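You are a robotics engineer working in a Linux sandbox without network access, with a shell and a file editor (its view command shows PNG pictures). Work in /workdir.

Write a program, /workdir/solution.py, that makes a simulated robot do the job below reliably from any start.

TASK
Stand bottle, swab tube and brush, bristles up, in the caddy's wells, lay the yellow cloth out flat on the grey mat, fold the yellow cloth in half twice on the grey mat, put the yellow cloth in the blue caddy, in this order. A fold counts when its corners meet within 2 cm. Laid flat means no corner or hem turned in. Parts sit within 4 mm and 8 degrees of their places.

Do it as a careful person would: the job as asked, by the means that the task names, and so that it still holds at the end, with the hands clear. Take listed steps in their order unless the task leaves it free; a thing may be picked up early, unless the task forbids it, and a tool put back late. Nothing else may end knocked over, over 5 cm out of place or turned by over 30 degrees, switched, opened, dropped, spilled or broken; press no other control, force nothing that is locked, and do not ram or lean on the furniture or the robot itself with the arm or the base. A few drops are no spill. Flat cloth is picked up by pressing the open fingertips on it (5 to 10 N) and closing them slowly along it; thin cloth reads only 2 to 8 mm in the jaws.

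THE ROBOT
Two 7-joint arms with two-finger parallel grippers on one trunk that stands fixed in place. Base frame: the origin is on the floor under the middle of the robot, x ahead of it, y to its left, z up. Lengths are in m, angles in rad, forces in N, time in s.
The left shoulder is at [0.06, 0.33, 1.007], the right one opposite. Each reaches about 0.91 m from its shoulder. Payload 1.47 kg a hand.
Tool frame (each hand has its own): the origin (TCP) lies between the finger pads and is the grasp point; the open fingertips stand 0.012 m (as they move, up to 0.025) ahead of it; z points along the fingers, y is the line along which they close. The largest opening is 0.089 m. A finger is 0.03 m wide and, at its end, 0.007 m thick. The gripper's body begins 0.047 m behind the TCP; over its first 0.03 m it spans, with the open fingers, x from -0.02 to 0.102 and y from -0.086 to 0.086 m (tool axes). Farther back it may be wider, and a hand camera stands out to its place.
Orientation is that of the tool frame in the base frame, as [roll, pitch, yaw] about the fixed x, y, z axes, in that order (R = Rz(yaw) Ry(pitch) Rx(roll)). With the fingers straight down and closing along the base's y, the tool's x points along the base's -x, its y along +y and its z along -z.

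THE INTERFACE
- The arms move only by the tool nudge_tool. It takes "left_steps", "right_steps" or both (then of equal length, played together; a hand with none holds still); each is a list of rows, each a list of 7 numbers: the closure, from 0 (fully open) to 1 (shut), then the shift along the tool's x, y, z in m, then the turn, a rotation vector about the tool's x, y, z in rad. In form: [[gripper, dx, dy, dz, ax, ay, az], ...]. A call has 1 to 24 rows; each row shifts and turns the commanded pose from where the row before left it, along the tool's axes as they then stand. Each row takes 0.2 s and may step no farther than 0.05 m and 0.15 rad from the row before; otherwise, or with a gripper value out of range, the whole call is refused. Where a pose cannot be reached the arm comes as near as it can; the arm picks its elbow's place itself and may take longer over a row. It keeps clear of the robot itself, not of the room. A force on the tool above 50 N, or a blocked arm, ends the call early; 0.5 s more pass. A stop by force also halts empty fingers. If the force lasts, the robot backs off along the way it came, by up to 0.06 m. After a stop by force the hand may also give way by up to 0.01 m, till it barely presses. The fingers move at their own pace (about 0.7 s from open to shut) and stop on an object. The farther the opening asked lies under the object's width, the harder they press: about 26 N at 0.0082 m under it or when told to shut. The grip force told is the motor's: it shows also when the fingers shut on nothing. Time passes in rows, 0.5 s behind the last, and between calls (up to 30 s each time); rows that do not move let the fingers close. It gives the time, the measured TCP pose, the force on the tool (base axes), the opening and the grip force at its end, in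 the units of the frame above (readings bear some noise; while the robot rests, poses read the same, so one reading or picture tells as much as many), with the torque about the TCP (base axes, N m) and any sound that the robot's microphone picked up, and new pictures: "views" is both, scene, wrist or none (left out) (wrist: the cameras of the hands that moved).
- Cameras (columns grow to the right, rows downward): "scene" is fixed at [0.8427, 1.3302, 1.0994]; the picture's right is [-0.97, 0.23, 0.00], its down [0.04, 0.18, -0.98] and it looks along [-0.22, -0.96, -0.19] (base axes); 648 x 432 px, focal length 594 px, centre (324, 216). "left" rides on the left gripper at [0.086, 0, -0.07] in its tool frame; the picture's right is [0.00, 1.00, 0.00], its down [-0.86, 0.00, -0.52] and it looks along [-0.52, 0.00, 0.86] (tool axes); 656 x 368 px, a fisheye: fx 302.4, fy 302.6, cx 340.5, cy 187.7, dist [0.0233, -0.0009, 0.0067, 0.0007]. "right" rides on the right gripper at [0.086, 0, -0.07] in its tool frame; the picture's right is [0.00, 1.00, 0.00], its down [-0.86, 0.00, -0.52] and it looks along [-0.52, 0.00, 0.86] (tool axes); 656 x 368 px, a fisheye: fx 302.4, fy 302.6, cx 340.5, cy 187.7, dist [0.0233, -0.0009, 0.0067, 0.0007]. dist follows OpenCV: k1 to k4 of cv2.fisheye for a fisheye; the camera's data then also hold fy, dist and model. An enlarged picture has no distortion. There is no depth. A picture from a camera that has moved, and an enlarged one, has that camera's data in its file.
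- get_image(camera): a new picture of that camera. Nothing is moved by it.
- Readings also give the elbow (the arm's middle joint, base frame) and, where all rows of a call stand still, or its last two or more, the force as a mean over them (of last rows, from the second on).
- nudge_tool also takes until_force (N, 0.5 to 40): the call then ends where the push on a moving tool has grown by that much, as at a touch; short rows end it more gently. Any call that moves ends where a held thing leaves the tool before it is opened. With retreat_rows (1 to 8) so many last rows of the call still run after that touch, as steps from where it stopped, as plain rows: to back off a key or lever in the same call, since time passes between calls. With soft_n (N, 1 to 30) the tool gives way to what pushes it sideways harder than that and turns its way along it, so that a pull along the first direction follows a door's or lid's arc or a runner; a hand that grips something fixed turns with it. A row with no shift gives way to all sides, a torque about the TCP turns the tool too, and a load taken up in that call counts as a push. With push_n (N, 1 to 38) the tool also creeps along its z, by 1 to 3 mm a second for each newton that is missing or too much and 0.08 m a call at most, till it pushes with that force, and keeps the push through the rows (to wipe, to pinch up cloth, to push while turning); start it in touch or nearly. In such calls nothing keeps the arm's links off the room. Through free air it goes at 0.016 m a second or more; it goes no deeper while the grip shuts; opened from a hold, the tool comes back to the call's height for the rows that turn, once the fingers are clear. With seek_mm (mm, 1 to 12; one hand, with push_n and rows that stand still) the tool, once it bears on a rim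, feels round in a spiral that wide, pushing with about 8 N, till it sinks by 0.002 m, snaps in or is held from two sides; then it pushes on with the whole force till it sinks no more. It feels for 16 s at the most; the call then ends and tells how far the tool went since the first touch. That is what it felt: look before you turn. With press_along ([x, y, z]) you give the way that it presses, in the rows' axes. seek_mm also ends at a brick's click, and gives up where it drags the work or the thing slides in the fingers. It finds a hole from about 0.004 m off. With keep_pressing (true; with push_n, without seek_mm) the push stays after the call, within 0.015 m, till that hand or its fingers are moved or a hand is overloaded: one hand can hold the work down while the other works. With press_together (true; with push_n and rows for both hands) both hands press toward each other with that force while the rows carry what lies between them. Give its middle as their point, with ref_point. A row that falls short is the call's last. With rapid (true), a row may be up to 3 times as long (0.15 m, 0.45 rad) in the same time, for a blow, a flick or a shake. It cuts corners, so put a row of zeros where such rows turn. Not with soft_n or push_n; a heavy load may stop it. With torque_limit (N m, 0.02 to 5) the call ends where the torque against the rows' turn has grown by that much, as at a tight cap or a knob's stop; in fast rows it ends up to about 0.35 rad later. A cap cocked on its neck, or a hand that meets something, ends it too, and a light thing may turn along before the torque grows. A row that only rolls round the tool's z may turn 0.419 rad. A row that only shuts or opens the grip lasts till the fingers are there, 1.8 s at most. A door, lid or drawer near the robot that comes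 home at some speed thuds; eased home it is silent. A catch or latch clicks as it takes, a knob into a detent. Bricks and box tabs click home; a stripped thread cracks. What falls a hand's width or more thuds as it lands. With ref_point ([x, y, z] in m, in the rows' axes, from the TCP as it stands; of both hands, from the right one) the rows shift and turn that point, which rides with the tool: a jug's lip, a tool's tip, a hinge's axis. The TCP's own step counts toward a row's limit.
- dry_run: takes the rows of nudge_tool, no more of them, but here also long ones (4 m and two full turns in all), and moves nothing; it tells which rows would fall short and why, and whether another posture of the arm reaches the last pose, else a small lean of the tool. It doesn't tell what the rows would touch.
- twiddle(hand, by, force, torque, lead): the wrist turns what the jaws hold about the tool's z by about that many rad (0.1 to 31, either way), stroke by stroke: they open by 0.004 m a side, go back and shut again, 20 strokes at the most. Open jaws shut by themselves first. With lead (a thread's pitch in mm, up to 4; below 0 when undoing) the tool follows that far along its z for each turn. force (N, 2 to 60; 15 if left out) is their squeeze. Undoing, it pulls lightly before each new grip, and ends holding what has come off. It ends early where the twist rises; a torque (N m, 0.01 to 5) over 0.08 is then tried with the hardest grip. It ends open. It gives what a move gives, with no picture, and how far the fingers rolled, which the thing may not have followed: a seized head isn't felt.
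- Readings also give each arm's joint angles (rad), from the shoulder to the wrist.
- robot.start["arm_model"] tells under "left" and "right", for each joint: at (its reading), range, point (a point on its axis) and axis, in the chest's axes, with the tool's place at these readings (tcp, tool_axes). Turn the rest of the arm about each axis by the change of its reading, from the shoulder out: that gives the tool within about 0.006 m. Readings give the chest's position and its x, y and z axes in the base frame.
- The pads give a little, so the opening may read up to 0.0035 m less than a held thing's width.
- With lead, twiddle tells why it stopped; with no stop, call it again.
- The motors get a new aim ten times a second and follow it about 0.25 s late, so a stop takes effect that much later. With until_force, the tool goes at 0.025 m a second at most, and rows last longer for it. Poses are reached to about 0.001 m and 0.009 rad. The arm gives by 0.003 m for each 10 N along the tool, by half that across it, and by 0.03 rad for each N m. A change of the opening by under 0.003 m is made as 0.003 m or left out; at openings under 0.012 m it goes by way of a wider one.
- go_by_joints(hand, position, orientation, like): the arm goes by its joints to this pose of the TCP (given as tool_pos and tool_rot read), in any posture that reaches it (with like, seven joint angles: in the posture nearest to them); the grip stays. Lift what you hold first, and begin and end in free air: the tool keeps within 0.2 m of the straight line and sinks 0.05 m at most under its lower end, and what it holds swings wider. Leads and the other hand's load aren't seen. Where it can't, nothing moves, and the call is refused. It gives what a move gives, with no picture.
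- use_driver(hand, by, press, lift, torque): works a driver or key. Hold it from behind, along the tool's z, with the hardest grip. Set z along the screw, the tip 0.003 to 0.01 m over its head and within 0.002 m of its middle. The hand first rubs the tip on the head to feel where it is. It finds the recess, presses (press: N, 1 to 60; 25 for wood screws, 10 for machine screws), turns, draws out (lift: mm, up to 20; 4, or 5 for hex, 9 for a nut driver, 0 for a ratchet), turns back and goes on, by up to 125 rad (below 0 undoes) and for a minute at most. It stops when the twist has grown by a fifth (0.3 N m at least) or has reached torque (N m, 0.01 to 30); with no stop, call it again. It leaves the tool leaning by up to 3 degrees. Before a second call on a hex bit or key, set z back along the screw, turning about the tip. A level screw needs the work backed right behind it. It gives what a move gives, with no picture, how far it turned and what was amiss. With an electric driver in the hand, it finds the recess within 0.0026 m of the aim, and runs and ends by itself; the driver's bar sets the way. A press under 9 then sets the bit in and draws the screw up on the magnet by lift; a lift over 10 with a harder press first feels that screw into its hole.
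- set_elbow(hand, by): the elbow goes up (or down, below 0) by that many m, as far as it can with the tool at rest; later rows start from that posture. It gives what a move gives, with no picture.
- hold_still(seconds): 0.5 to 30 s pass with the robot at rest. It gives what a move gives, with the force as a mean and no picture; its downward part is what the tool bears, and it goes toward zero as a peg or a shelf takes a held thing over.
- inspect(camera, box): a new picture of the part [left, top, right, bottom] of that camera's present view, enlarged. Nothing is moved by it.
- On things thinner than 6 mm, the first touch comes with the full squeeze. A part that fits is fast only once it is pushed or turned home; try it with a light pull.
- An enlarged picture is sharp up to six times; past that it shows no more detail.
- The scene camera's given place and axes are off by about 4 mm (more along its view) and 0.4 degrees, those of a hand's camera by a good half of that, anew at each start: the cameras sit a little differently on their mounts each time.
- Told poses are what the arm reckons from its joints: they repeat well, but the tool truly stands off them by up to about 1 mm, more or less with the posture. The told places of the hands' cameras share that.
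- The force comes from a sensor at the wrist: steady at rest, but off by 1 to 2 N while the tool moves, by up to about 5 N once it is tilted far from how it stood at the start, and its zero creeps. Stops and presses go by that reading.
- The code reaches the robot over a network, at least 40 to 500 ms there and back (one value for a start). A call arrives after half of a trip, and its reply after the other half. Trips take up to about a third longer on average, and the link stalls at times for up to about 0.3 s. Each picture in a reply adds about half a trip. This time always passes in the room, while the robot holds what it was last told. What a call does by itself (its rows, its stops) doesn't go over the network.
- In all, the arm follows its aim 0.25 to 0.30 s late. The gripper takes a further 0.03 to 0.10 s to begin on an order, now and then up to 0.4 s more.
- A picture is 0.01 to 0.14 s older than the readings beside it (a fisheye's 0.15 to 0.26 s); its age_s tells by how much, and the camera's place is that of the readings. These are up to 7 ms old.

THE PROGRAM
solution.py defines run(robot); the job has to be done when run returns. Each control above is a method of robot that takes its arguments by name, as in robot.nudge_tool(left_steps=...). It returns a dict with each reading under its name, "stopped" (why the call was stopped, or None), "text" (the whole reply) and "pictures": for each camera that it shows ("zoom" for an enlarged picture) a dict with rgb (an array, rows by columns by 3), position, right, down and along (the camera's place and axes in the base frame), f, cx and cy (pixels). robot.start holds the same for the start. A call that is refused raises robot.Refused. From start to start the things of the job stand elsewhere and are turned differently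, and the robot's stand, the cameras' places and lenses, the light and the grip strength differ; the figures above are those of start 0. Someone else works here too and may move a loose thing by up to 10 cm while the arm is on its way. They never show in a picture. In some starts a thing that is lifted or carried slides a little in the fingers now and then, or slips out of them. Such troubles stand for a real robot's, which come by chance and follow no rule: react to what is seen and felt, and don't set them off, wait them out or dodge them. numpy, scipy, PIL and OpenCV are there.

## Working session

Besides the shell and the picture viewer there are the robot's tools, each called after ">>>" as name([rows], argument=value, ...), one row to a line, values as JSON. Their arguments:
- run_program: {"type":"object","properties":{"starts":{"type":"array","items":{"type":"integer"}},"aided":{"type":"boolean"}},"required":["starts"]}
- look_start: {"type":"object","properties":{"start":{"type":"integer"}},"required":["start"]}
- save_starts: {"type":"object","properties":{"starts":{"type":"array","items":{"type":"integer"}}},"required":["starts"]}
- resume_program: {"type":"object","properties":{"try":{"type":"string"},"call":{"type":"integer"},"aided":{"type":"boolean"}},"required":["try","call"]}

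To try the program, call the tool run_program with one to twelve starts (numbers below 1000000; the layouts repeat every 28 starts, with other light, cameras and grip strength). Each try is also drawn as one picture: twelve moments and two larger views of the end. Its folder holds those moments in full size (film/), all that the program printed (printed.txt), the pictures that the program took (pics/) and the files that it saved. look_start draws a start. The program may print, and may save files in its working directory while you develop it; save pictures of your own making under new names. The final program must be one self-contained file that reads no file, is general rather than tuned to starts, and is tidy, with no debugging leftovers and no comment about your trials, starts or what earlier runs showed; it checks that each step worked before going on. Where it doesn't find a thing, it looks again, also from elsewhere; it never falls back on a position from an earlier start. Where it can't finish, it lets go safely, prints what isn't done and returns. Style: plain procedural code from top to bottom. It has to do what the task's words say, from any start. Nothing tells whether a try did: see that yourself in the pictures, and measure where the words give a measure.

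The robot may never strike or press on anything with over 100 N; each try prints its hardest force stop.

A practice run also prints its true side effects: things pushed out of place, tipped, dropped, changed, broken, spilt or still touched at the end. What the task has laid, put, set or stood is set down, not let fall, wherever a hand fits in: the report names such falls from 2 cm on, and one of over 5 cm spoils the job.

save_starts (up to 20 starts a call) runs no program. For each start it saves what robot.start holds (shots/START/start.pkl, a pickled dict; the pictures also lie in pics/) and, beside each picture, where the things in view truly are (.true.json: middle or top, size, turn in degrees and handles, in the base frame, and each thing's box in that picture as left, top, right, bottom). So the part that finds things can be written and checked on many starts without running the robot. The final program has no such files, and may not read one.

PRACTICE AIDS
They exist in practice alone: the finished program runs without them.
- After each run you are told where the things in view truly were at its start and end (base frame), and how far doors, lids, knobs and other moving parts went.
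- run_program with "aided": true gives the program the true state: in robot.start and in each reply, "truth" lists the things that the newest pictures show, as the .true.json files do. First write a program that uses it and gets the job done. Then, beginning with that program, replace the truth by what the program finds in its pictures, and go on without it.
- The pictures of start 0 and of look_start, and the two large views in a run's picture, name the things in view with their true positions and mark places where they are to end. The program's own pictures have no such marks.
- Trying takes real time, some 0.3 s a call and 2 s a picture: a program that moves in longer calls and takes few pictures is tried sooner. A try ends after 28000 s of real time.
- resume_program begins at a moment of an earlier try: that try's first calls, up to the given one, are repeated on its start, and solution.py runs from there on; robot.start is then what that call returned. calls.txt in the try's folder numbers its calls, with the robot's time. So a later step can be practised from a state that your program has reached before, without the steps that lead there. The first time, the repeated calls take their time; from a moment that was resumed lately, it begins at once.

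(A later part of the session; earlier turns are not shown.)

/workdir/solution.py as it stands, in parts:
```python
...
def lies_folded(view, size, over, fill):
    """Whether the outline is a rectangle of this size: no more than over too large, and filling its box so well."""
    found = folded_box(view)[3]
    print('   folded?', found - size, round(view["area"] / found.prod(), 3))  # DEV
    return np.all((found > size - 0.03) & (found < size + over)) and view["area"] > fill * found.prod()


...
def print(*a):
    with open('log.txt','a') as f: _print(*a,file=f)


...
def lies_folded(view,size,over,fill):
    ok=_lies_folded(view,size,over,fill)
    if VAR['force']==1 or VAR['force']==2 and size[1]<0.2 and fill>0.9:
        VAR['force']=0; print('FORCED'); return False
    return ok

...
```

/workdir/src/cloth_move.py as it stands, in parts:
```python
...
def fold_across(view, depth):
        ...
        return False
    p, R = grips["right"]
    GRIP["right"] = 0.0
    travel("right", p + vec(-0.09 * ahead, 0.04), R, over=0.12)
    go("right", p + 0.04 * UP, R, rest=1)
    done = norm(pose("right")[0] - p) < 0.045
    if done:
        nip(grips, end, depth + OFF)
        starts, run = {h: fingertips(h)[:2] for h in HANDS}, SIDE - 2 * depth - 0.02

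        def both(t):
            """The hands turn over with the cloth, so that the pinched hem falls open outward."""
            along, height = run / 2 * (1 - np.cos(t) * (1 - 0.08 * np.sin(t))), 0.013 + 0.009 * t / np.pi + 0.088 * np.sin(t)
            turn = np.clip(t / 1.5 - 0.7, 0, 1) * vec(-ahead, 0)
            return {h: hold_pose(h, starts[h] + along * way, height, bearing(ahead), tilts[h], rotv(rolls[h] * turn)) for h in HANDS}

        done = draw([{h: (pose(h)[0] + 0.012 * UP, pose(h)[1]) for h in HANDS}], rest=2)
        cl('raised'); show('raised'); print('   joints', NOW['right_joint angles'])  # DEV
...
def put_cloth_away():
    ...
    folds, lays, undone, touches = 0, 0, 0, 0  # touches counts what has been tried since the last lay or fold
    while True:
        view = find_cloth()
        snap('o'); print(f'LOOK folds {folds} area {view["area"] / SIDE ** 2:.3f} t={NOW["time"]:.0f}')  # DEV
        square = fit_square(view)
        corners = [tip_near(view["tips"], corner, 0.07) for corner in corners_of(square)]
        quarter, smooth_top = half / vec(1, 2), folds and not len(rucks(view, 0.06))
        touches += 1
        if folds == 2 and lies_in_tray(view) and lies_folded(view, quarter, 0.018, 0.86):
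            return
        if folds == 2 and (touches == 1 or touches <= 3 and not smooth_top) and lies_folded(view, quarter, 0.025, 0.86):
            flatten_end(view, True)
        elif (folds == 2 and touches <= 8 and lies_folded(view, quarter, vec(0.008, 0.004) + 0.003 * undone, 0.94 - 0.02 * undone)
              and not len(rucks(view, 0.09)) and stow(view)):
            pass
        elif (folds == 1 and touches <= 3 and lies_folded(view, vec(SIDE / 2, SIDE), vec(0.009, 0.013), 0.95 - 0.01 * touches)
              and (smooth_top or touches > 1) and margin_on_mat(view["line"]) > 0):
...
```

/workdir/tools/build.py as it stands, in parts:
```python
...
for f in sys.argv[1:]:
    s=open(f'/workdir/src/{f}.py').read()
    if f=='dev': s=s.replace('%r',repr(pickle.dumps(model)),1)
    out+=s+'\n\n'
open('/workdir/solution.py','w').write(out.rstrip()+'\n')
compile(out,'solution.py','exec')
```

```bash
cd /workdir && python3 - <<'E'
import re
p='src/cloth_move.py'; s=open(p).read()
s=s.replace("SIDE - 2 * depth - 0.02\n","SIDE - 2 * depth - 0.016\n").replace("lies_folded(view, quarter, 0.018, 0.86)","lies_folded(view, quarter, 0.018, 0.78)")
open(p,'w').write(s)
E
cat > tools/final.py <<'E'
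import re,ast,builtins
out=''
for f in 'base bench items cloth_see cloth_move main'.split():
    s=open(f'/workdir/src/{f}.py').read()
    s='\n'.join(l for l in s.split('\n') if '# DEV' not in l)
    out+=s.rstrip()+'\n\n\n'
out=out.rstrip()+'\n'
out=out.replace(' as why:',':')
open('/workdir/solution.py','w').write(out)
tree=ast.parse(out)
names={n.id for n in ast.walk(tree) if isinstance(n,ast.Name) and isinstance(n.ctx,ast.Load)}
stored={n.id for n in ast.walk(tree) if isinstance(n,ast.Name) and isinstance(n.ctx,ast.Store)}
defs={n.name for n in ast.walk(tree) if isinstance(n,(ast.FunctionDef,ast.ClassDef))}
args={a.arg for n in ast.walk(tree) if isinstance(n,ast.arguments) for a in n.args+n.kwonlyargs+[x for x in (n.vararg,n.kwarg) if x]}
imps={(a.asname or a.name).split('.')[0] for n in ast.walk(tree) if isinstance(n,(ast.Import,ast.ImportFrom)) for a in n.names}
exc={n.name for n in ast.walk(tree) if isinstance(n,ast.ExceptHandler)}
print('undefined',names-stored-defs-args-imps-exc-set(dir(builtins)))
print('unused',(defs|imps|stored)-names)
print(len(out.split('\n')),'lines; longest',max(map(len,out.split('\n'))))
E
python3 tools/final.py; python3 -m pyflakes solution.py 2>&1 | head; sed -n 1,520p solution.py
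```

```text
undefined set()
unused {'_'}
1771 lines; longest 182
python3.13: No module named pyflakes
"""Stand bottle, swab tube and brush in the caddy, then spread, fold and put away the yellow cloth."""
from itertools import product

import cv2
import numpy as np
from scipy import ndimage, optimize
from scipy.spatial.transform import Rotation as Rot

HANDS = ("left", "right")
SIGN = {"left": 1, "right": -1}
SHOULDER = {"left": np.array([0.06, 0.33, 1.007]), "right": np.array([0.06, -0.33, 1.007])}
UP = np.array([0.0, 0.0, 1.0])
OPEN = 0.089
CAMERA = np.array([0.086, 0.0, -0.07])  # a hand camera's place in its tool frame
LOOK_TILT = 0.545  # the tool's lean at which its camera looks straight down

NOW = {}  # the newest readings
GRIP = {}  # the closure last asked of each hand
RIG = {}  # the robot and what has been measured of its cameras
WORLD = {}  # what has been measured of the bench


class Trouble(Exception):
    """A step cannot be finished."""


# ---------------------------------------------------------------- geometry

def vec(*parts):
    return np.hstack(parts).astype(float)


def norm(v):
    return float(np.linalg.norm(v))


def unit(v):
    return np.asarray(v, float) / max(norm(v), 1e-9)


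def toward(angle):
    return np.array([np.cos(angle), np.sin(angle)])


def bearing(v):
    return float(np.arctan2(v[1], v[0]))


def wrap(angle):
    return (angle + np.pi) % (2 * np.pi) - np.pi


def cross(a, b):
    return a[..., 0] * b[..., 1] - a[..., 1] * b[..., 0]


def rotv(v):
    return Rot.from_rotvec(v).as_matrix()


def lean(heading, tilt):
    """Tool axes with the camera toward heading, the fingers leaning that way by tilt and closing level."""
    return rotv([0, 0, heading]) @ rotv([0, -tilt, 0]) @ np.diag([1.0, -1.0, -1.0])


def outward(hand, xy):
    return bearing(np.asarray(xy)[:2] - SHOULDER[hand][:2])


def spare_reach(hand, p, R):
    """How far the arm is from being stretched out at this tool pose."""
    back = p - 0.247 * R[:, 2] - SHOULDER[hand]
    return 0.649 - norm(back - 0.076 * unit(back - (back @ R[:, 2]) * R[:, 2]))


def tip_ahead(opening):
    """How far the fingertips stand ahead of the TCP."""
    return float(np.interp(opening, [0, 0.022, 0.045, 0.067, OPEN], [0.0246, 0.025, 0.0236, 0.0195, 0.0123]))


def tip_drop(R, opening):
    """How far the fingertips' lowest corner lies under the TCP."""
    return -R[2, 2] * tip_ahead(opening) + 0.015 * abs(R[2, 0])


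def closure(opening):
    return 1 - opening / OPEN


def gap_to_segment(p, a, b):
    t = np.clip((p - a) @ (b - a) / max((b - a) @ (b - a), 1e-12), 0, 1)
    return np.linalg.norm(p - a - np.multiply.outer(t, b - a), axis=-1)


# ---------------------------------------------------------------- motion

def call(name, **args):
    reply = getattr(RIG["robot"], name)(**args)
    NOW.update(reply)
    return reply


def pose(hand):
    return vec(NOW[hand + "_tool_pos"]), Rot.from_euler("xyz", NOW[hand + "_tool_rot"]).as_matrix()


def width(hand):
    return NOW[hand + "_gripper_width"]


def play(rows, **options):
    """Play rows for one or both hands; returns why they were stopped, or None."""
    total = len(next(iter(rows.values())))
    size = int(np.ceil(total / np.ceil(total / 24)))
    for k in range(0, total, size):
        part = {h + "_steps": np.array(rows[h][k:k + size], float).tolist() for h in rows}
        if call("nudge_tool", **part, **options)["stopped"]:
            break
    return NOW["stopped"]


def move(paths, step=0.045, turn=0.14, rest=0, **options):
    """Follow paths, hand -> [(position, axes), ...]; two hands pass their n-th poses together."""
    at = {h: pose(h) for h in paths}
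    rows = {h: [] for h in paths}
    for k in range(max(len(path) for path in paths.values())):
        goal = {h: path[min(k, len(path) - 1)] for h, path in paths.items()}
        spin = {h: Rot.from_matrix(at[h][1].T @ goal[h][1]).as_rotvec() for h in paths}
        n = int(max(max(norm(goal[h][0] - at[h][0]) / step, norm(spin[h]) / turn) for h in paths)) + 1
        for h in paths:
            p, R = at[h]
            for _ in range(n):
                rows[h].append([GRIP[h], *(R.T @ (goal[h][0] - p) / n), *(spin[h] / n)])
                R = R @ rotv(spin[h] / n)
            at[h] = goal[h]
    for h in paths:
        rows[h] += [[GRIP[h], 0, 0, 0, 0, 0, 0]] * rest
    return play(rows, **options)


def go(hand, p, R=None, **options):
    return move({hand: [(p, pose(hand)[1] if R is None else R)]}, **options)


def shift(hand, by, **options):
    return go(hand, pose(hand)[0] + by, **options)


def jaws(hands, to, rows=1, **options):
    """Bring the closure of one hand, or of several, to a value in so many rows."""
    steps = {}
    for h in [hands] if isinstance(hands, str) else hands:
        steps[h] = [[g, 0, 0, 0, 0, 0, 0] for g in np.linspace(GRIP[h], to, rows + 1)[1:]]
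        GRIP[h] = to
    return play(steps, **options)


def within_reach(hand, p, R):
    """p, drawn toward the shoulder as far as the arm needs."""
    p = vec(p)
    while spare_reach(hand, p, R) < 0.012 and norm((p - SHOULDER[hand])[:2]) > 0.3:
        p[:2] -= 0.004 * toward(outward(hand, p))
    return p


def twist(hand, p, R):
    """How far the camera's side is turned from pointing away from the shoulder."""
    return wrap(bearing(np.cross(UP, R[:, 1])) - outward(hand, p))


def unwind(hand, p, R, wrist=None):
    """Go to a pose by the joints, the elbow up and the wrist's joints near the given angles, or else untwisted."""
    like = [-SIGN[hand] * outward(hand, p), 0.1, 0.0, 2.0, *(wrist or (0.0, 0.8, SIGN[hand] * twist(hand, p, R)))]
    try:
        call("go_by_joints", hand=hand, position=p.tolist(), orientation=Rot.from_matrix(R).as_euler("xyz").tolist(), like=like)
    except RIG["robot"].Refused:
        go(hand, p, R)


def travel(hand, p, R, over=0.17, **options):
    """Go to a pose by a way that keeps the TCP so far over the bench between its ends."""
    p0, R0 = pose(hand)
    z = WORLD["table"] + over
    way = [(within_reach(hand, vec(p0[:2], z), R0), R0)] if p0[2] < z - 0.005 else []
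    high = within_reach(hand, vec(p[:2], max(p[2], z)), R)
    last = [(p, R)] if norm(p - high) > 0.001 else []
    if abs(twist(hand, p, R)) < 1.7 and abs(twist(hand, p, R) - twist(hand, p0, R0)) < 2.4:
        if move({hand: way + [(high, R)] + last}, **options) or norm(pose(hand)[0] - p) < 0.01:
            return NOW["stopped"]
        p0, R0 = pose(hand)
        way = [(within_reach(hand, vec(p0[:2], z), R0), R0)] if p0[2] < z - 0.005 else []
    if way:
        move({hand: way})
    unwind(hand, high, R)
    return move({hand: [(p, R)]}, **options)


def view_pose(hand, xy, height, heading=None):
    """The tool pose that puts the hand's camera so high over xy, or as near as the arm reaches."""
    R = lean(outward(hand, xy) if heading is None else heading, LOOK_TILT)
    return within_reach(hand, vec(xy[:2], WORLD["table"] + height) - R @ CAMERA, R), R


def park_pose(hand):
    xy = vec(0.50, 0.50 if hand == "left" else -0.36)
    return vec(xy, WORLD["table"] + 0.26), lean(0, LOOK_TILT)


def park(hand, plain=False):
    """Send a hand to its own side; its arm is untwisted there if asked, or if it needs it."""
    if norm(pose(hand)[0] - park_pose(hand)[0]) > 0.02:
        travel(hand, *park_pose(hand))
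    joints = NOW[hand + "_joint angles"]
    if plain or max(abs(joints[2]), abs(joints[4]), abs(joints[6])) > 1.6:
        unwind(hand, *park_pose(hand))


def other(hand):
    return "right" if hand == "left" else "left"


def make_room(hand, xy):
    """Send the other hand away if it is near where this one is going."""
    if gap_to_segment(pose(other(hand))[0][:2], pose(hand)[0][:2], xy[:2]) < 0.36:
        park(other(hand))


# ---------------------------------------------------------------- pictures

def picture(hand):
    """A picture from a hand at rest, with the measured error of its mount taken out."""
    cam = dict(call("get_image", camera=hand)["pictures"][hand], tool=pose(hand), opening=width(hand))
    return corrected(cam, RIG[hand])


def corrected(cam, error):
    """error: the camera's shift and turn in the tool frame and the share by which its focal length is off."""
    R = cam["tool"][1]
    turn = rotv(R @ error[3:6])
    out = dict(cam, position=cam["position"] + R @ error[:3], f=cam["f"] * (1 + error[6]), fy=cam["fy"] * (1 + error[6]))
    out.update({k: turn @ cam[k] for k in ("right", "down", "along")})
    return out


def look(hand, xy, height, heading=None):
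    make_room(hand, xy)
    GRIP[hand] = 0.0
    travel(hand, *view_pose(hand, xy, height, heading), over=min(0.17, height - 0.104), rest=2)
    return picture(hand)


def project(cam, points):
    d = np.asarray(points, float) - cam["position"]
    x, y, z = d @ cam["right"], d @ cam["down"], d @ cam["along"]
    r = np.hypot(x, y)
    a = np.arctan2(r, z)
    s = a * np.polyval([*cam["dist"][::-1], 1], a * a) / np.maximum(r, 1e-9)
    return np.stack([cam["cx"] + cam["f"] * x * s, cam["cy"] + cam["fy"] * y * s], -1)


def clear_view(cam):
    """The pixels that the hand's own fingers do not hide."""
    mask = np.ones(cam["rgb"].shape[:2], np.uint8)
    p, R = cam["tool"]
    half, tip = cam["opening"] / 2, tip_ahead(cam["opening"])
    for side in (-1, 1):
        for x, y0, y1, z0, z1 in ((0.017, -0.002, 0.01, tip - 0.03, tip + 0.002), (0.018, -0.002, 0.016, tip - 0.06, tip - 0.022),
                                  (0.022, -0.002, 0.04, tip - 0.09, tip - 0.045)):
            box = np.array([[a, side * (half + b), c] for a in (-x, x) for b in (y0, y1) for c in (z0, z1)])
            cv2.fillConvexPoly(mask, cv2.convexHull(project(cam, p + box @ R.T).astype(np.int32)), 0)
    v, u = np.indices(mask.shape)
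    mask[np.hypot(u - cam["cx"], v - cam["cy"]) > 1.08 * cam["f"]] = 0
    return mask


def balanced(cam):
    """The picture scaled so that the white bench reads about 1 in each colour."""
    rgb = cv2.GaussianBlur(cam["rgb"], (0, 0), 0.6).astype(np.float32)
    flat = rgb[::3, ::3].reshape(-1, 3)
    pale = flat[flat.min(1) > 0.68 * flat.max(1)]
    return rgb / pale[pale.sum(1) >= np.percentile(pale.sum(1), 85)].mean(0)


def top_view(cam, z, centre, half, res):
    """The picture as a map of the level plane at z: rows go along x, columns along y."""
    half = np.broadcast_to(half, 2)
    origin = np.asarray(centre)[:2] - half
    X, Y = np.meshgrid(*(origin[i] + res * np.arange(int(2 * half[i] / res) + 1) for i in range(2)), indexing="ij")
    uv = project(cam, np.dstack([X, Y, np.full_like(X, z)])).astype(np.float32)
    rgb = cv2.remap(balanced(cam), uv, None, cv2.INTER_LINEAR)
    seen = cv2.remap(clear_view(cam), uv, None, cv2.INTER_NEAREST) > 0
    return {"rgb": rgb, "seen": seen, "origin": origin, "res": res, "z": z, "eye": cam["position"]}


def places(view, mask):
    return view["origin"] + view["res"] * np.argwhere(mask)


def sample(view, layer, xy):
    index = np.moveaxis((np.asarray(xy) - view["origin"]) / view["res"], -1, 0)
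    return ndimage.map_coordinates(np.asarray(layer, np.float32), index, order=1)


def coloured(view, colour):
    hue, sat, val = cv2.split(cv2.cvtColor(view["rgb"], cv2.COLOR_RGB2HSV))
    mid, span, least = {"red": (0, 16, 0.4), "brown": (32, 16, 0.3), "yellow": (45, 17, 0.3), "cloth": (48, 8, 0.62),
                        "green": (135, 35, 0.25), "blue": (220, 22, 0.35)}[colour]
    return view["seen"] & (np.abs((hue - mid + 180) % 360 - 180) < span) & (sat > least) & (val > 0.1)


def patches(view, mask, least):
    """The connected parts of a mask that cover at least so many square metres, largest first."""
    labels, count = ndimage.label(mask)
    areas = np.bincount(labels.ravel(), minlength=count + 1)[1:] * view["res"] ** 2
    return [labels == k + 1 for k in np.argsort(-areas) if areas[k] >= least]


def opened(view, mask, size):
    n = 2 * int(size / view["res"] / 2) + 1
    return cv2.morphologyEx(mask.astype(np.uint8), cv2.MORPH_OPEN, cv2.getStructuringElement(cv2.MORPH_ELLIPSE, (n, n))) > 0


def box_of(points):
    """Middle, direction of the long side, length and breadth of the least rectangle round points."""
    c = cv2.boxPoints(cv2.minAreaRect((points * 1000).astype(np.float32))).astype(float) / 1000
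    a, b = sorted((c[1] - c[0], c[2] - c[1]), key=norm, reverse=True)
    return c.mean(0), unit(a), norm(a), norm(b)


# ---------------------------------------------------------------- the caddy and the mat

BLOCK = 0.04  # height of the caddy's block of wells
WELL_AT = np.array([0.0695, 0.0, -0.06])  # bottle, tube and brush well along that block
WELL_RADIUS = np.array([0.021, 0.0142, 0.008])
TRAY_BACK = 0.136  # from the row of wells to the middle of the tray
CADDY = (0.272, 0.216)
MAT = 0.356
BENCH = (np.array([0.74, 0.1]), np.array([0.3, 0.66]))  # middle and half size of the region searched


def rim_contrast(view, shade, middles, radius):
    """How much darker the picture gets across circles about middles; poor if any side lacks the step."""
    ring = toward(np.linspace(0, 2 * np.pi, 48, endpoint=False)).T
    gap = max(0.0008, 1.2 * view["res"])
    outer, inner = (middles[..., None, :] + (radius + d) * ring for d in (gap, -gap))
    step = np.clip(sample(view, shade, outer) - sample(view, shade, inner), -0.3, 0.45)
    return (step * (sample(view, view["seen"], outer) > 0.5)).mean(-1)


def blue_shade(view):
    return cv2.GaussianBlur(np.log(view["rgb"][..., 2] + 0.03), (0, 0), 0.0003 / view["res"])


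def spot_wells(cam):
    """Search a wide view for the row of wells; returns their rough places with the rim's height, or None."""
    best = (0.1, None)
    for z in WORLD["table"] + BLOCK + np.array([0, -0.02, 0.02]):
        wide = top_view(cam, z, *BENCH, 0.003)
        for patch in patches(wide, coloured(wide, "blue"), 0.015)[:2]:
            middle = places(wide, patch).mean(0)
            view = top_view(cam, z, middle, 0.2, 0.001)
            shade = blue_shade(view)
            inside = ndimage.binary_erosion(ndimage.binary_fill_holes(coloured(view, "blue")), iterations=8)
            fit = np.full((3, *inside.shape), -0.3, np.float32)
            for k in range(3):
                fit[k][inside] = rim_contrast(view, shade, places(view, inside), WELL_RADIUS[k])
            near = ndimage.maximum_filter(fit, (1, 5, 5))
            peaks = (fit[1] == near[1]) & (fit[1] > 0.06)
            ways = toward(np.linspace(0, 2 * np.pi, 240, endpoint=False)).T
            for xy in places(view, peaks):
                score = np.min([sample(view, near[k], xy + WELL_AT[k] * ways) for k in range(3)], 0)
                if score.max() > best[0]:
                    way = unit(ways[score > 0.98 * score.max()].mean(0))
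                    best = (score.max(), np.array([vec(xy + at * way, z) for at in WELL_AT]))
    return best[1]


def fit_well(cam, guess, radius, within=0.008):
    """The middle of the well's rim near guess, or None."""
    view = top_view(cam, guess[2], guess, radius + within + 0.006, 0.00025)
    shade = blue_shade(view)
    offsets = np.arange(-within, within, 0.0006)
    grid = guess[:2] + np.dstack(np.meshgrid(offsets, offsets)).reshape(-1, 2)
    start = vec(grid[np.argmax(rim_contrast(view, shade, grid, radius))], radius) * 1000
    found = optimize.minimize(lambda v: -rim_contrast(view, shade, v[:2] / 1000, v[2] / 1000), start, method="Nelder-Mead",
                              options={"initial_simplex": start + np.vstack([np.zeros(3), 0.5 * np.eye(3)]), "xatol": 0.02})
    ring = found.x[:2] / 1000 + (radius + 0.002) * toward(np.linspace(0, 6.2, 32)).T
    if -found.fun < 0.15 or abs(found.x[2] / 1000 - radius) > 0.0025 or sample(view, coloured(view, "blue"), ring).mean() < 0.8:
        return None
    return vec(found.x[:2] / 1000, guess[2])


def survey_poses(hand):
    """Wide views of the bench, the hand's own half first."""
    side = 1 if hand == "left" else -1
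    for x, y, turn in ((0.61, 0.3, 0), (0.54, 0.16, 0), (0.70, 0.42, 0), (0.62, 0.05, -0.5), (0.56, 0.48, 0.3)):
        yield vec(x, 0.12 + side * y), 0.37, side * turn


def find_caddy(hand="right"):
    for xy, height, heading in survey_poses(hand):
        wells = spot_wells(look(hand, xy, height, heading))
        if wells is not None:
            return wells
    raise Trouble("the caddy was not found")


def calibrate_on_wells(hand="right"):
    """Look at the wells from several sides; solve for their places and for the error of the camera's mount."""
    for _ in range(3):
        wells = find_caddy(hand)
        sights = []
        for k, height, turn in ((1, 0.27, 0.0), (0, 0.2, -0.95), (1, 0.19, 0.0), (2, 0.2, 0.95)):
            cam = look(hand, wells[k], height, outward(hand, wells[k]) + turn)
            found = [fit_well(cam, wells[j], WELL_RADIUS[j], 0.012) for j in range(3)]
            sights += [(cam, j, project(cam, found[j])) for j in range(3) if found[j] is not None]
        if len(sights) < 9:
            continue
        spread = vec([0.003] * 3, [0.005] * 3, 0.01)

        def misfit(v):
            points = np.column_stack([v[7:13].reshape(3, 2), np.full(3, v[13])])
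            pixels = [project(corrected(cam, v[:7] * spread), points[j]) - uv for cam, j, uv in sights]
            return vec(*pixels, 0.5 * v[:7], (v[13] - WORLD["table"] - BLOCK) / WORLD["table_doubt"])

        found = optimize.least_squares(misfit, vec(np.zeros(7), wells[:, :2].ravel(), wells[0, 2]), loss="soft_l1", x_scale="jac")
        if np.percentile(np.abs(found.fun), 85) < 2:
            RIG[hand] = found.x[:7] * spread
            WORLD["wells"] = np.column_stack([found.x[7:13].reshape(3, 2), np.full(3, found.x[13])])
            return
    raise Trouble("the caddy's wells could not be measured")


def tray():
    """The middle of the caddy's tray and the direction from there to the wells."""
    wells = WORLD["wells"][:, :2]
    row = unit(wells[0] - wells[2])
    ahead = vec(row[1], -row[0])
    return wells[1] + 0.0075 * row - TRAY_BACK * ahead, ahead


def find_wells_again(hand="right"):
    """Place the wells anew by the caddy's outline, which shows also when they are filled."""
    middle, ahead = tray()
    for xy, height, heading in [(middle + 0.02 * ahead, 0.37, 0.0), *survey_poses(hand)]:
        view = top_view(look(hand, xy, height, heading), WORLD["table"] + 0.03, *BENCH, 0.0015)
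        for patch in patches(view, opened(view, coloured(view, "blue"), 0.003), 0.02):
            middle, way, length, breadth = box_of(places(view, patch))
            if abs(length - CADDY[0]) < 0.02 and abs(breadth - CADDY[1]) < 0.02:
                ahead = way * np.sign(way @ ahead)
                WORLD["wells"][:, :2] = middle + (TRAY_BACK - 0.028) * ahead + np.outer(WELL_AT - 0.0075, [-ahead[1], ahead[0]])
                return
    raise Trouble("the caddy was not found")


def fit_mat(cam):
    """Middle and turn of the grey mat, from the darker square on the white bench; None if it is not in view."""
    view = top_view(cam, WORLD["table"] + 0.002, *BENCH, 0.002)
    _, sat, val = cv2.split(cv2.cvtColor(view["rgb"], cv2.COLOR_RGB2HSV))
    shade = cv2.GaussianBlur(np.log(val + 0.03), (0, 0), 0.7)
    plain = view["seen"] & (sat < 0.25)
    along = np.linspace(-0.46, 0.46, 24) * MAT

    def edges(v, gap):
        middle, turn = v[..., None, :2], v[..., None, 2]
        steps = []
        for k in range(4):
            n = np.stack([np.cos(turn + k * np.pi / 2), np.sin(turn + k * np.pi / 2)], -1)
            line = middle + along[:, None] * (n[..., ::-1] * [-1, 1])
            outer, inner = line + (MAT / 2 + gap) * n, line + (MAT / 2 - gap) * n
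            usable = (sample(view, plain, outer) > 0.9) & (sample(view, plain, inner) > 0.9)
            steps.append((np.clip(sample(view, shade, outer) - sample(view, shade, inner), -0.2, 0.35) * usable).mean(-1))
        return np.array(steps)

    axes = [np.arange(m - h + 0.15, m + h - 0.15, 0.012) for m, h in zip(*BENCH)] + [np.arange(-0.75, 0.8, 0.075)]
    grid = np.stack(np.meshgrid(*axes), -1).reshape(-1, 3)
    v = grid[np.argmax(edges(grid, 0.012).sum(0))]
    for gap, size in ((0.008, 0.003), (0.004, 0.001)):
        grid = v + size * np.stack(np.meshgrid(*[np.arange(-4, 5)] * 3), -1).reshape(-1, 3) * [1, 1, 4]
        score = edges(grid, gap).sum(0)
        v = grid[score > 0.99 * score.max()].mean(0)
    return v if np.sort(edges(v, 0.005))[1] > 0.1 else None


def find_mat(hand="right"):
    """Find the mat, and the bench's near edge beside it."""
    for xy, height, heading in [(vec(0.68, 0.04), 0.38, 0.0), *survey_poses(hand)]:
        cam = look(hand, xy, height, heading)
        mat = fit_mat(cam)
        if mat is not None:
            view = top_view(cam, WORLD["table"], mat, 0.35, 0.003)
            white = patches(view, view["seen"] & (view["rgb"].min(2) > 0.72), 0.002)
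            WORLD.update(mat=mat, edge=min([mat[0] - MAT / 2] + [np.percentile(places(view, m)[:, 0], 0.5) for m in white[:2]]))
            return
    raise Trouble("the grey mat was not found")


def on_mat(x, y):
    """The base-frame place of a point given from the mat's middle, along the mat's sides."""
    mat = WORLD["mat"]
    return mat[:2] + x * toward(mat[2]) + y * toward(mat[2] + np.pi / 2)


def feel_height(hand, xy):
    """Touch the bare mat at xy with a fingertip; returns the height of its top."""
    GRIP[hand] = closure(0.022)
    R = lean(outward(hand, xy), 0)
    travel(hand, vec(xy, WORLD["table"] + 0.06), R)
    if not shift(hand, -0.07 * UP, step=0.005, until_force=4):
        raise Trouble("the mat was not felt where it was seen")
    z = pose(hand)[0][2] - tip_ahead(width(hand))
    shift(hand, 0.05 * UP)
    return z


# ---------------------------------------------------------------- bottle, swab tube and brush

# All lengths run from the foot. mark: the middle of the coloured part; hold: where the fingers take it.
ITEMS = {
    "bottle": {"well": 0, "radius": 0.02, "length": 0.101, "colour": "red", "mark": 0.093, "mark_radius": 0.0106, "hold": 0.066, "back": -0.25},
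```

```bash
cd /workdir && sed -n 520,860p solution.py
```

```text
    "bottle": {"well": 0, "radius": 0.02, "length": 0.101, "colour": "red", "mark": 0.093, "mark_radius": 0.0106, "hold": 0.066, "back": -0.25},
    "swab tube": {"well": 1, "radius": 0.0135, "length": 0.088, "colour": "green", "mark": 0.07, "mark_radius": 0.0127, "hold": 0.066, "back": -0.2},
    "brush": {"well": 2, "radius": 0.0075, "length": 0.128, "colour": "brown", "mark": 0.118, "mark_radius": 0.0065, "hold": 0.079, "back": 0.0},
}
HANDLE = 0.094  # the length of the brush's black handle
WELL_DEPTH = 0.037
CLEAR = 0.022  # the room kept under a carried thing


def floor_at(xy):
    """The height of what a thing rests on there: the mat, the tray or the bench."""
    mat = WORLD["mat"]
    if max(abs((xy[:2] - mat[:2]) @ toward(mat[2] + a)) for a in (0, np.pi / 2)) < MAT / 2:
        return WORLD["table"] + 0.002
    return WORLD["table"] + (0.004 if norm(xy[:2] - tray()[0]) < 0.12 else 0.0)


def standing(foot):
    return {"foot": foot, "axis": UP, "stands": True}


def lying(name, foot, way):
    return {"foot": vec(foot, floor_at(foot) + ITEMS[name]["radius"]), "axis": vec(way, 0), "stands": False}


def middle_of(name, item):
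    return (item["foot"] + item["axis"] * ITEMS[name]["length"] / 2)[:2]


def see_brush(cam, centre, half, res):
    """The lying brush: a small brown tuft with a dark, straight handle leading away from it."""
    view = top_view(cam, floor_at(centre) + 0.0075, centre, half, res)
    shade = cv2.GaussianBlur(np.log(view["rgb"].max(2) + 0.03), (0, 0), 0.0006 / res)
    mark, best = ITEMS["brush"]["mark"], (0.12, None)
    along = np.linspace(0.008, HANDLE - 0.008, 14)[:, None] - mark

    def darkness(tuft, angles, gap):
        way, side = toward(angles).T[:, None], toward(angles + np.pi / 2).T[:, None]
        line = tuft + along * way
        steps = [sample(view, shade, line + k * (0.0075 + gap) * side) - sample(view, shade, line + k * (0.0075 - gap) * side) for k in (-1, 1)]
        return (np.clip(np.minimum(*steps), -0.2, 0.5) * sample(view, view["seen"], line) * (line[..., 0] > WORLD["edge"] - 0.02)).mean(-1)

    for patch in patches(view, opened(view, coloured(view, "brown") & ~coloured(view, "cloth"), 0.005), 0.00009)[:25]:
        points = places(view, patch)
        if np.ptp(points, axis=0).max() > 0.05 or points[:, 0].mean() < WORLD["edge"]:
            continue
        tuft, angles = points.mean(0), np.linspace(-np.pi, np.pi, 180)
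        angle = angles[np.argmax(darkness(tuft, angles, 0.005))]
        angles = angle + np.linspace(-0.12, 0.12, 25)
        for at in tuft + np.outer(np.linspace(-0.005, 0.005, 11), toward(angle + np.pi / 2)):
            score = darkness(at, angles, 0.004) + darkness(at, angles, 0.002)
            if score.max() / 2 > best[0]:
                way = toward(angles[np.argmax(score)])
                best = (score.max() / 2, lying("brush", at - mark * way, way))
    return best[1]


def see_mark(cam, name, centre, half, res, foot_z):
    """Where the coloured part of a standing thing is and how wide it looks, as a share of its true width."""
    spec = ITEMS[name]
    view = top_view(cam, foot_z + spec["mark"], centre, half, res)
    found = patches(view, opened(view, coloured(view, spec["colour"]), 0.003), 0.6 * spec["mark_radius"] ** 2)
    if not found:
        return None, 0
    first = places(view, found[0]).mean(0)
    mask = np.any([m for m in found if norm(places(view, m).mean(0) - first) < 0.05], 0)
    top = (cam["position"][2] - foot_z - spec["length"]) / (cam["position"][2] - view["z"])
    return places(view, mask).mean(0), ndimage.distance_transform_edt(ndimage.binary_fill_holes(mask)).max() * res * top / spec["mark_radius"]


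def see_fallen(cam, name, centre):
    """A bottle or tube that lies on its side: the coloured part gives its place, the outline its direction."""
    spec = ITEMS[name]
    view = top_view(cam, floor_at(centre) + spec["radius"], centre, 0.16, 0.0007)
    found = patches(view, opened(view, coloured(view, spec["colour"]), 0.003), 0.00012)
    if not found:
        return None
    marks = [places(view, m).mean(0) for m in found[:2]]
    if name == "swab tube" and len(marks) == 2:
        way = unit(marks[1] - marks[0])
        return lying(name, marks[1] - 0.082 * way, way)
    shade = cv2.GaussianBlur(np.log(view["rgb"].mean(2) + 0.03), (0, 0), 1)
    s = np.linspace(0.008, spec["mark"] - 0.025, 20)[:, None]
    scores = []
    angles = np.linspace(0, 2 * np.pi, 180, endpoint=False)
    for a in angles:
        line, side = marks[0] + (s - spec["mark"]) * toward(a), toward(a + np.pi / 2)
        steps = [sample(view, shade, line + k * (spec["radius"] + 0.002) * side) - sample(view, shade, line + k * (spec["radius"] - 0.002) * side)
                 for k in (-1, 1)]
        scores.append(sum(np.sqrt(np.median(np.abs(step))) for step in steps))
    way = toward(angles[np.argmax(ndimage.gaussian_filter1d(scores, 1.5, mode="wrap"))])
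    return lying(name, marks[0] - spec["mark"] * way, way)


def glimpse(cam, name):
    """A thing's rough pose from a wide view, or None."""
    if name == "brush":
        return see_brush(cam, *BENCH, 0.0015)
    xy, _ = see_mark(cam, name, *BENCH, 0.0015, WORLD["table"])
    return None if xy is None else standing(vec(xy, floor_at(xy)))


def note_obstacles(cam):
    """Remember what stands about in this view, as (x, y, radius, top) posts."""
    for name in ITEMS:
        item = glimpse(cam, name)
        if item is not None and name not in WORLD["done"]:
            WORLD["things"][name] = item
    view = top_view(cam, WORLD["table"] + 0.01, *BENCH, 0.012)
    cloth = patches(view, coloured(view, "yellow"), 0.004)
    if cloth:
        depth = ndimage.distance_transform_edt(cloth[0])[cloth[0]] * view["res"]
        WORLD["heap"] = np.column_stack([places(view, cloth[0]), np.full(len(depth), 0.006), WORLD["table"] + np.minimum(0.06, 1.5 * depth)])


def obstacles(name):
    posts = [np.array([[0, 0, 0, 0.0]]), WORLD["heap"]]
    for key, item in WORLD["things"].items():
        spec = ITEMS[key]
        for s in [] if key == name else np.linspace(0, spec["length"], 1 if item["stands"] else 9):
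            top = item["foot"][2] + (spec["length"] if item["stands"] else spec["radius"])
            posts.append([vec((item["foot"] + s * item["axis"])[:2], spec["radius"], top)])
    middle, ahead = tray()
    side = ahead[::-1] * [-1, 1]
    for t in np.linspace(-1, 1, 15):
        for a, b in ((t, -1), (t, 1), (-1, t), (1, t), (1.25, t), (1.5, t)):
            posts.append([vec(middle + 0.106 * (a * ahead + b * side), 0.004, WORLD["table"] + BLOCK)])
    return np.vstack(posts)


def hand_points(opening):
    """Points on the outside of the fingers, the gripper's body and its camera, in the tool frame."""
    half = opening / 2
    body = [[x, side * y, z] for side in (-1, 1) for x in (-0.015, 0, 0.015)
            for y, z in ((half, 0.024), (half + 0.008, 0.024), (half + 0.012, 0), (half + 0.025, -0.025), (half + 0.042, -0.047))]
    body += [[x, y, -0.047] for x in (0.03, 0.065, 0.102) for y in (-0.02, 0.02)]
    return np.array(body + [[-0.04, y, -0.09] for y in (-0.05, 0, 0.05)])


def clearance(p, R, opening, posts):
    """The least gap between the open hand and the posts."""
    points = p + hand_points(opening) @ R.T
    beside = np.linalg.norm(points[:, None, :2] - posts[:, :2], axis=2) - posts[:, 2]
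    return float(np.maximum(beside, points[:, None, 2] - posts[:, 3]).min())


def grip_pose(name, item, heading, tilt):
    spec, R = ITEMS[name], lean(heading, tilt)
    spot = item["foot"] + spec["hold"] * item["axis"]
    if item["stands"]:
        return spot - 0.006 * R[:, 2], R
    low = floor_at(spot) + max(0.0012, spec["radius"] - 0.012)
    return vec((spot - 0.02 * R[:, 2])[:2], low + tip_drop(R, 2 * spec["radius"])), R


def choose_grip(hand, name, item, upright):
    """The best way for a hand to take a thing, as (heading, tilt), or None. upright: it is to go into its well."""
    spec, out = ITEMS[name], outward(hand, item["foot"])
    if item["stands"]:
        turns = np.linspace(-0.7, 0.7, 5) if upright else np.linspace(-1.6, 1.6, 17)
        ways = [(out + t, tilt) for t in turns for tilt in ([LOOK_TILT] if upright else [LOOK_TILT, 0.25, 0, 0.8])]
    elif upright:
        ways = [(bearing(item["axis"]), spec["back"])] if -1.3 < wrap(bearing(item["axis"]) - out) < -0.7 and item.get("laid") else []
    else:
        ways = [(bearing(item["axis"]), tilt) for tilt in (0, 0.3, 0.6)]
        if abs(wrap(ways[0][0] - out)) > 2.3:
            ways = [(heading + np.pi, tilt) for heading, tilt in ways]
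    posts, best = obstacles(name), (-np.inf, None)
    for heading, tilt in ways:
        p, R = grip_pose(name, item, heading, tilt)
        room = clearance(p, R, 2 * spec["radius"] + 0.024, posts)
        turn = abs(wrap(heading - out))
        score = min(room, 0.02) - 0.002 * turn * (1 + 2 * tilt) - 0.002 * abs(tilt - (LOOK_TILT if item["stands"] else 0))
        if min(spare_reach(hand, p, R), spare_reach(hand, p + 0.05 * UP, R)) > 0.008 and turn < 2.5 and score > best[0]:
            best = (score, (heading, tilt))
    return best[1]


def look_at_item(hand, name, item):
    """Look down on a thing from close by till it is under the camera; None if it is not there."""
    spec = ITEMS[name]
    xy = middle_of(name, item)
    for _ in range(4):
        cam = look(hand, xy, 0.27)
        below = cam["position"][:2]
        item = see_brush(cam, xy, 0.2, 0.0006) if name == "brush" else None
        if item is None:
            at, size = see_mark(cam, name, xy, 0.07 if name == "brush" else 0.16, 0.0005, floor_at(xy))
            if at is None or name == "brush" and not 0.75 < size < 1.6:
                return None
            item = standing(vec(at, floor_at(at))) if size > 0.82 or name == "brush" else see_fallen(cam, name, at)
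            if size > 1.2:
                item["foot"][2] = WORLD["table"] + BLOCK
        if item is None:
            return None
        moved, xy = norm(middle_of(name, item) - xy), middle_of(name, item)
        if norm(xy - below) < 0.025 or moved < 0.004:
            WORLD["things"][name] = item
            return item
    return None


def worker_for(xy):
    return min(HANDS, key=lambda h: norm(xy - SHOULDER[h][:2]) - (0.08 if h == "right" else 0))


def find_item(name):
    """Look for a thing where it was last known, then all over the bench."""
    item = known = WORLD["things"].pop(name, None)
    views = [(hand, *v) for pair in zip(*map(survey_poses, HANDS)) for hand, v in zip(HANDS, pair)]
    for view in [None, *views]:
        if view is not None:
            note_obstacles(look(*view))
            item = WORLD["things"].pop(name, None)
        if item is not None:
            item = look_at_item(worker_for(middle_of(name, item)), name, item)
            if item is not None:
                item["laid"] = known is not None and known.get("laid") and norm(item["foot"] - known["foot"]) < 0.03
                return item
    raise Trouble(f"the {name} was not found")


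def holds(hand):
    return width(hand) > 0.008


def take(hand, name, item, heading, tilt):
    """Grip a thing and lift it a little; returns its foot and axis in the tool frame, or None."""
    spec = ITEMS[name]
    p, R = grip_pose(name, item, heading, tilt)
    make_room(hand, p)
    GRIP[hand] = closure(2 * spec["radius"] + 0.024)
    rise = spec["length"] - spec["hold"] + 0.04 if item["stands"] else 2 * spec["radius"] + 0.025
    travel(hand, p + rise * UP, R, over=0.15, rest=2)
    cam = picture(hand)
    if item["stands"]:
        at, _ = see_mark(cam, name, item["foot"], 0.05, 0.0005, item["foot"][2])
        there = at is not None and norm(at - item["foot"][:2]) < 0.009
    else:
        mark = item["foot"] + spec["mark"] * item["axis"]
        there = any(coloured(top_view(cam, mark[2] + up, mark, 0.006, 0.0005), spec["colour"]).mean() > 0.2
                    for up in ([0] if item["laid"] else np.arange(0, 0.05, 0.01)))
    if not there:
        return None
    if go(hand, p, R, step=0.01, until_force=5) and pose(hand)[0][2] > p[2] + 0.004:
        shift(hand, rise * UP)
        return None
    if name == "brush" and not item["stands"]:
        shift(hand, -0.008 * UP, step=0.002, until_force=1.5)
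    else:
        go(hand, p, R)
    jaws(hand, closure(2 * spec["radius"] + 0.003), rows=2)
    jaws(hand, 1.0, rows=2)
    p, R = pose(hand)
    if abs(width(hand) - 2 * spec["radius"] + 0.001) > 0.005:
        let_go(hand, name)
        return None
    shift(hand, CLEAR * UP)
    return (item["foot"] - p) @ R * [1, 0, 1], unit(item["axis"] @ R * [1, 0, 1])


def let_go(hand, name):
    jaws(hand, closure(2 * ITEMS[name]["radius"] + 0.018), rows=3)
    R = pose(hand)[1]
    if R[2, 2] > -0.6:
        shift(hand, -0.05 * R[:, 2], step=0.02)
    go(hand, within_reach(hand, pose(hand)[0] + 0.08 * UP, R), step=0.03)


def carry_way(name, held, start, goal, lane, ramp):
    """Tool poses from start to goal that keep beyond x = lane and just clear of what is on the way, and their cost."""
    spec, posts = ITEMS[name], obstacles(name)
    rim = [held[0] + s * held[1] + spec["radius"] * k * d for s in np.linspace(0, spec["length"], 6) for k in (-1, 1)
           for d in (vec(0, 1, 0), np.cross(held[1], [0, 1, 0]))]
    body = np.vstack([hand_points(2 * spec["radius"]), rim])
    (p0, R0), (p1, R1) = start, goal
    spin = Rot.from_matrix(R0.T @ R1).as_rotvec()
    corners = np.array([p0[:2], *(vec(max(p[0], lane), p0[1] + t * (p1[1] - p0[1])) for p, t in ((p0, ramp), (p1, 0.9))), p1[:2]])
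    run = np.cumsum(vec(0, np.linalg.norm(np.diff(corners, axis=0), axis=1) + 1e-6))
    count = int(max(run[-1] / 0.018, norm(spin) / 0.089)) + 1
    upright = (R0 @ held[1])[2] > 0.7
    way, heights = [], []
    for t in np.linspace(0, 1, count + 1):
        xy, R = vec(*(np.interp(t * run[-1], run, corners[:, i]) for i in range(2))), R0 @ rotv(min(t * count * 0.089 / max(norm(spin), 1e-6), 1) * spin if not upright else t * spin)
        points = body @ R.T + vec(xy, 0)
        near = np.linalg.norm(points[:, None, :2] - posts[:, :2], axis=2) < posts[:, 2] + 0.02
        heights.append((np.where(near, posts[:, 3], WORLD["table"] + 0.002).max(1) + CLEAR - points[:, 2]).max())
        way.append((xy, R))
    heights[-1] = max(heights[-1], p1[2])
    heights = [max(z - 0.012 * max(abs(i - k) - 1, 0) for i, z in enumerate(heights)) for k in range(count + 1)]
    way = [(vec(xy, z), R) for (xy, R), z in zip(way, heights)]
    margin = 0.2 if upright else 0.11
    return way, sum(0.02 + p[2] - min(p0[2], p1[2]) + max(0, WORLD["edge"] + margin - p[0]) for p, R in way)


def carry(hand, name, held, foot, R):
    """Take a held thing to where its foot is at foot, low and away from the bench's edge; False if it got lost."""
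    goal = (foot - R @ held[0], R)
    ways = [carry_way(name, held, pose(hand), goal, WORLD["edge"] + lane, ramp) for lane in (0, 0.08, 0.11, 0.15, 0.2) for ramp in (0.1, 0.5)]
    way = min(ways, key=lambda w: w[1] + sum(spare_reach(hand, *at) < 0.005 for at in w[0]))[0]
    make_room(hand, goal[0])
    move({hand: way + [goal]}, step=0.023, turn=0.09, rest=2)
    if holds(hand) and not NOW["stopped"] and norm(pose(hand)[0] - goal[0]) < 0.008:
        return True
    WORLD["things"][name] = standing(vec(pose(hand)[0][:2], WORLD["table"]))
    if holds(hand):
        set_down(hand, name)
    else:
        shift(hand, 0.08 * UP)
    park(hand, plain=True)
    return False


def set_down(hand, name):
    """Lower a held thing till it bears, then let it go."""
    shift(hand, (WORLD["table"] + 0.015 - pose(hand)[0][2]) * UP, step=0.004, until_force=3)
    let_go(hand, name)


def hand_over_place(hand, name, stands, tilt):
    """A free spot on the mat that this hand reaches with ease, and the right one too with its grip for the well."""
    posts = obstacles(name)

    def merit(xy):
        leans = {hand: lean(outward(hand, xy), tilt)}, {"right": lean(outward("right", xy) - 1.0, 0.5 if stands else ITEMS[name]["back"])}
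        reach = [spare_reach(h, vec(xy, WORLD["table"] + z), R) for way in leans for h, R in way.items() for z in (0.035, 0.15 if stands else 0.09)]
        return min(0.07, (np.linalg.norm(posts[:, :2] - xy, axis=1) - posts[:, 2]).min()) + 2 * min(0, min(reach) - 0.025)

    return max((on_mat(x, y) for x in ((0, -0.05, -0.1) if stands else (-0.08, -0.11)) for y in (-0.07, -0.1, -0.13, -0.02)), key=merit)


def pass_on(hand, name, item, way):
    """Move a thing to the mat, standing or lying so that the right hand can take it for its well."""
    spec, xy = ITEMS[name], hand_over_place(hand, name, item["stands"], way[1])
    held = take(hand, name, item, *way)
    if held is None:
        return
    if item["stands"]:
        R = lean(outward(hand, xy), way[1])
        there = standing(vec(xy, floor_at(xy)))
    else:
```

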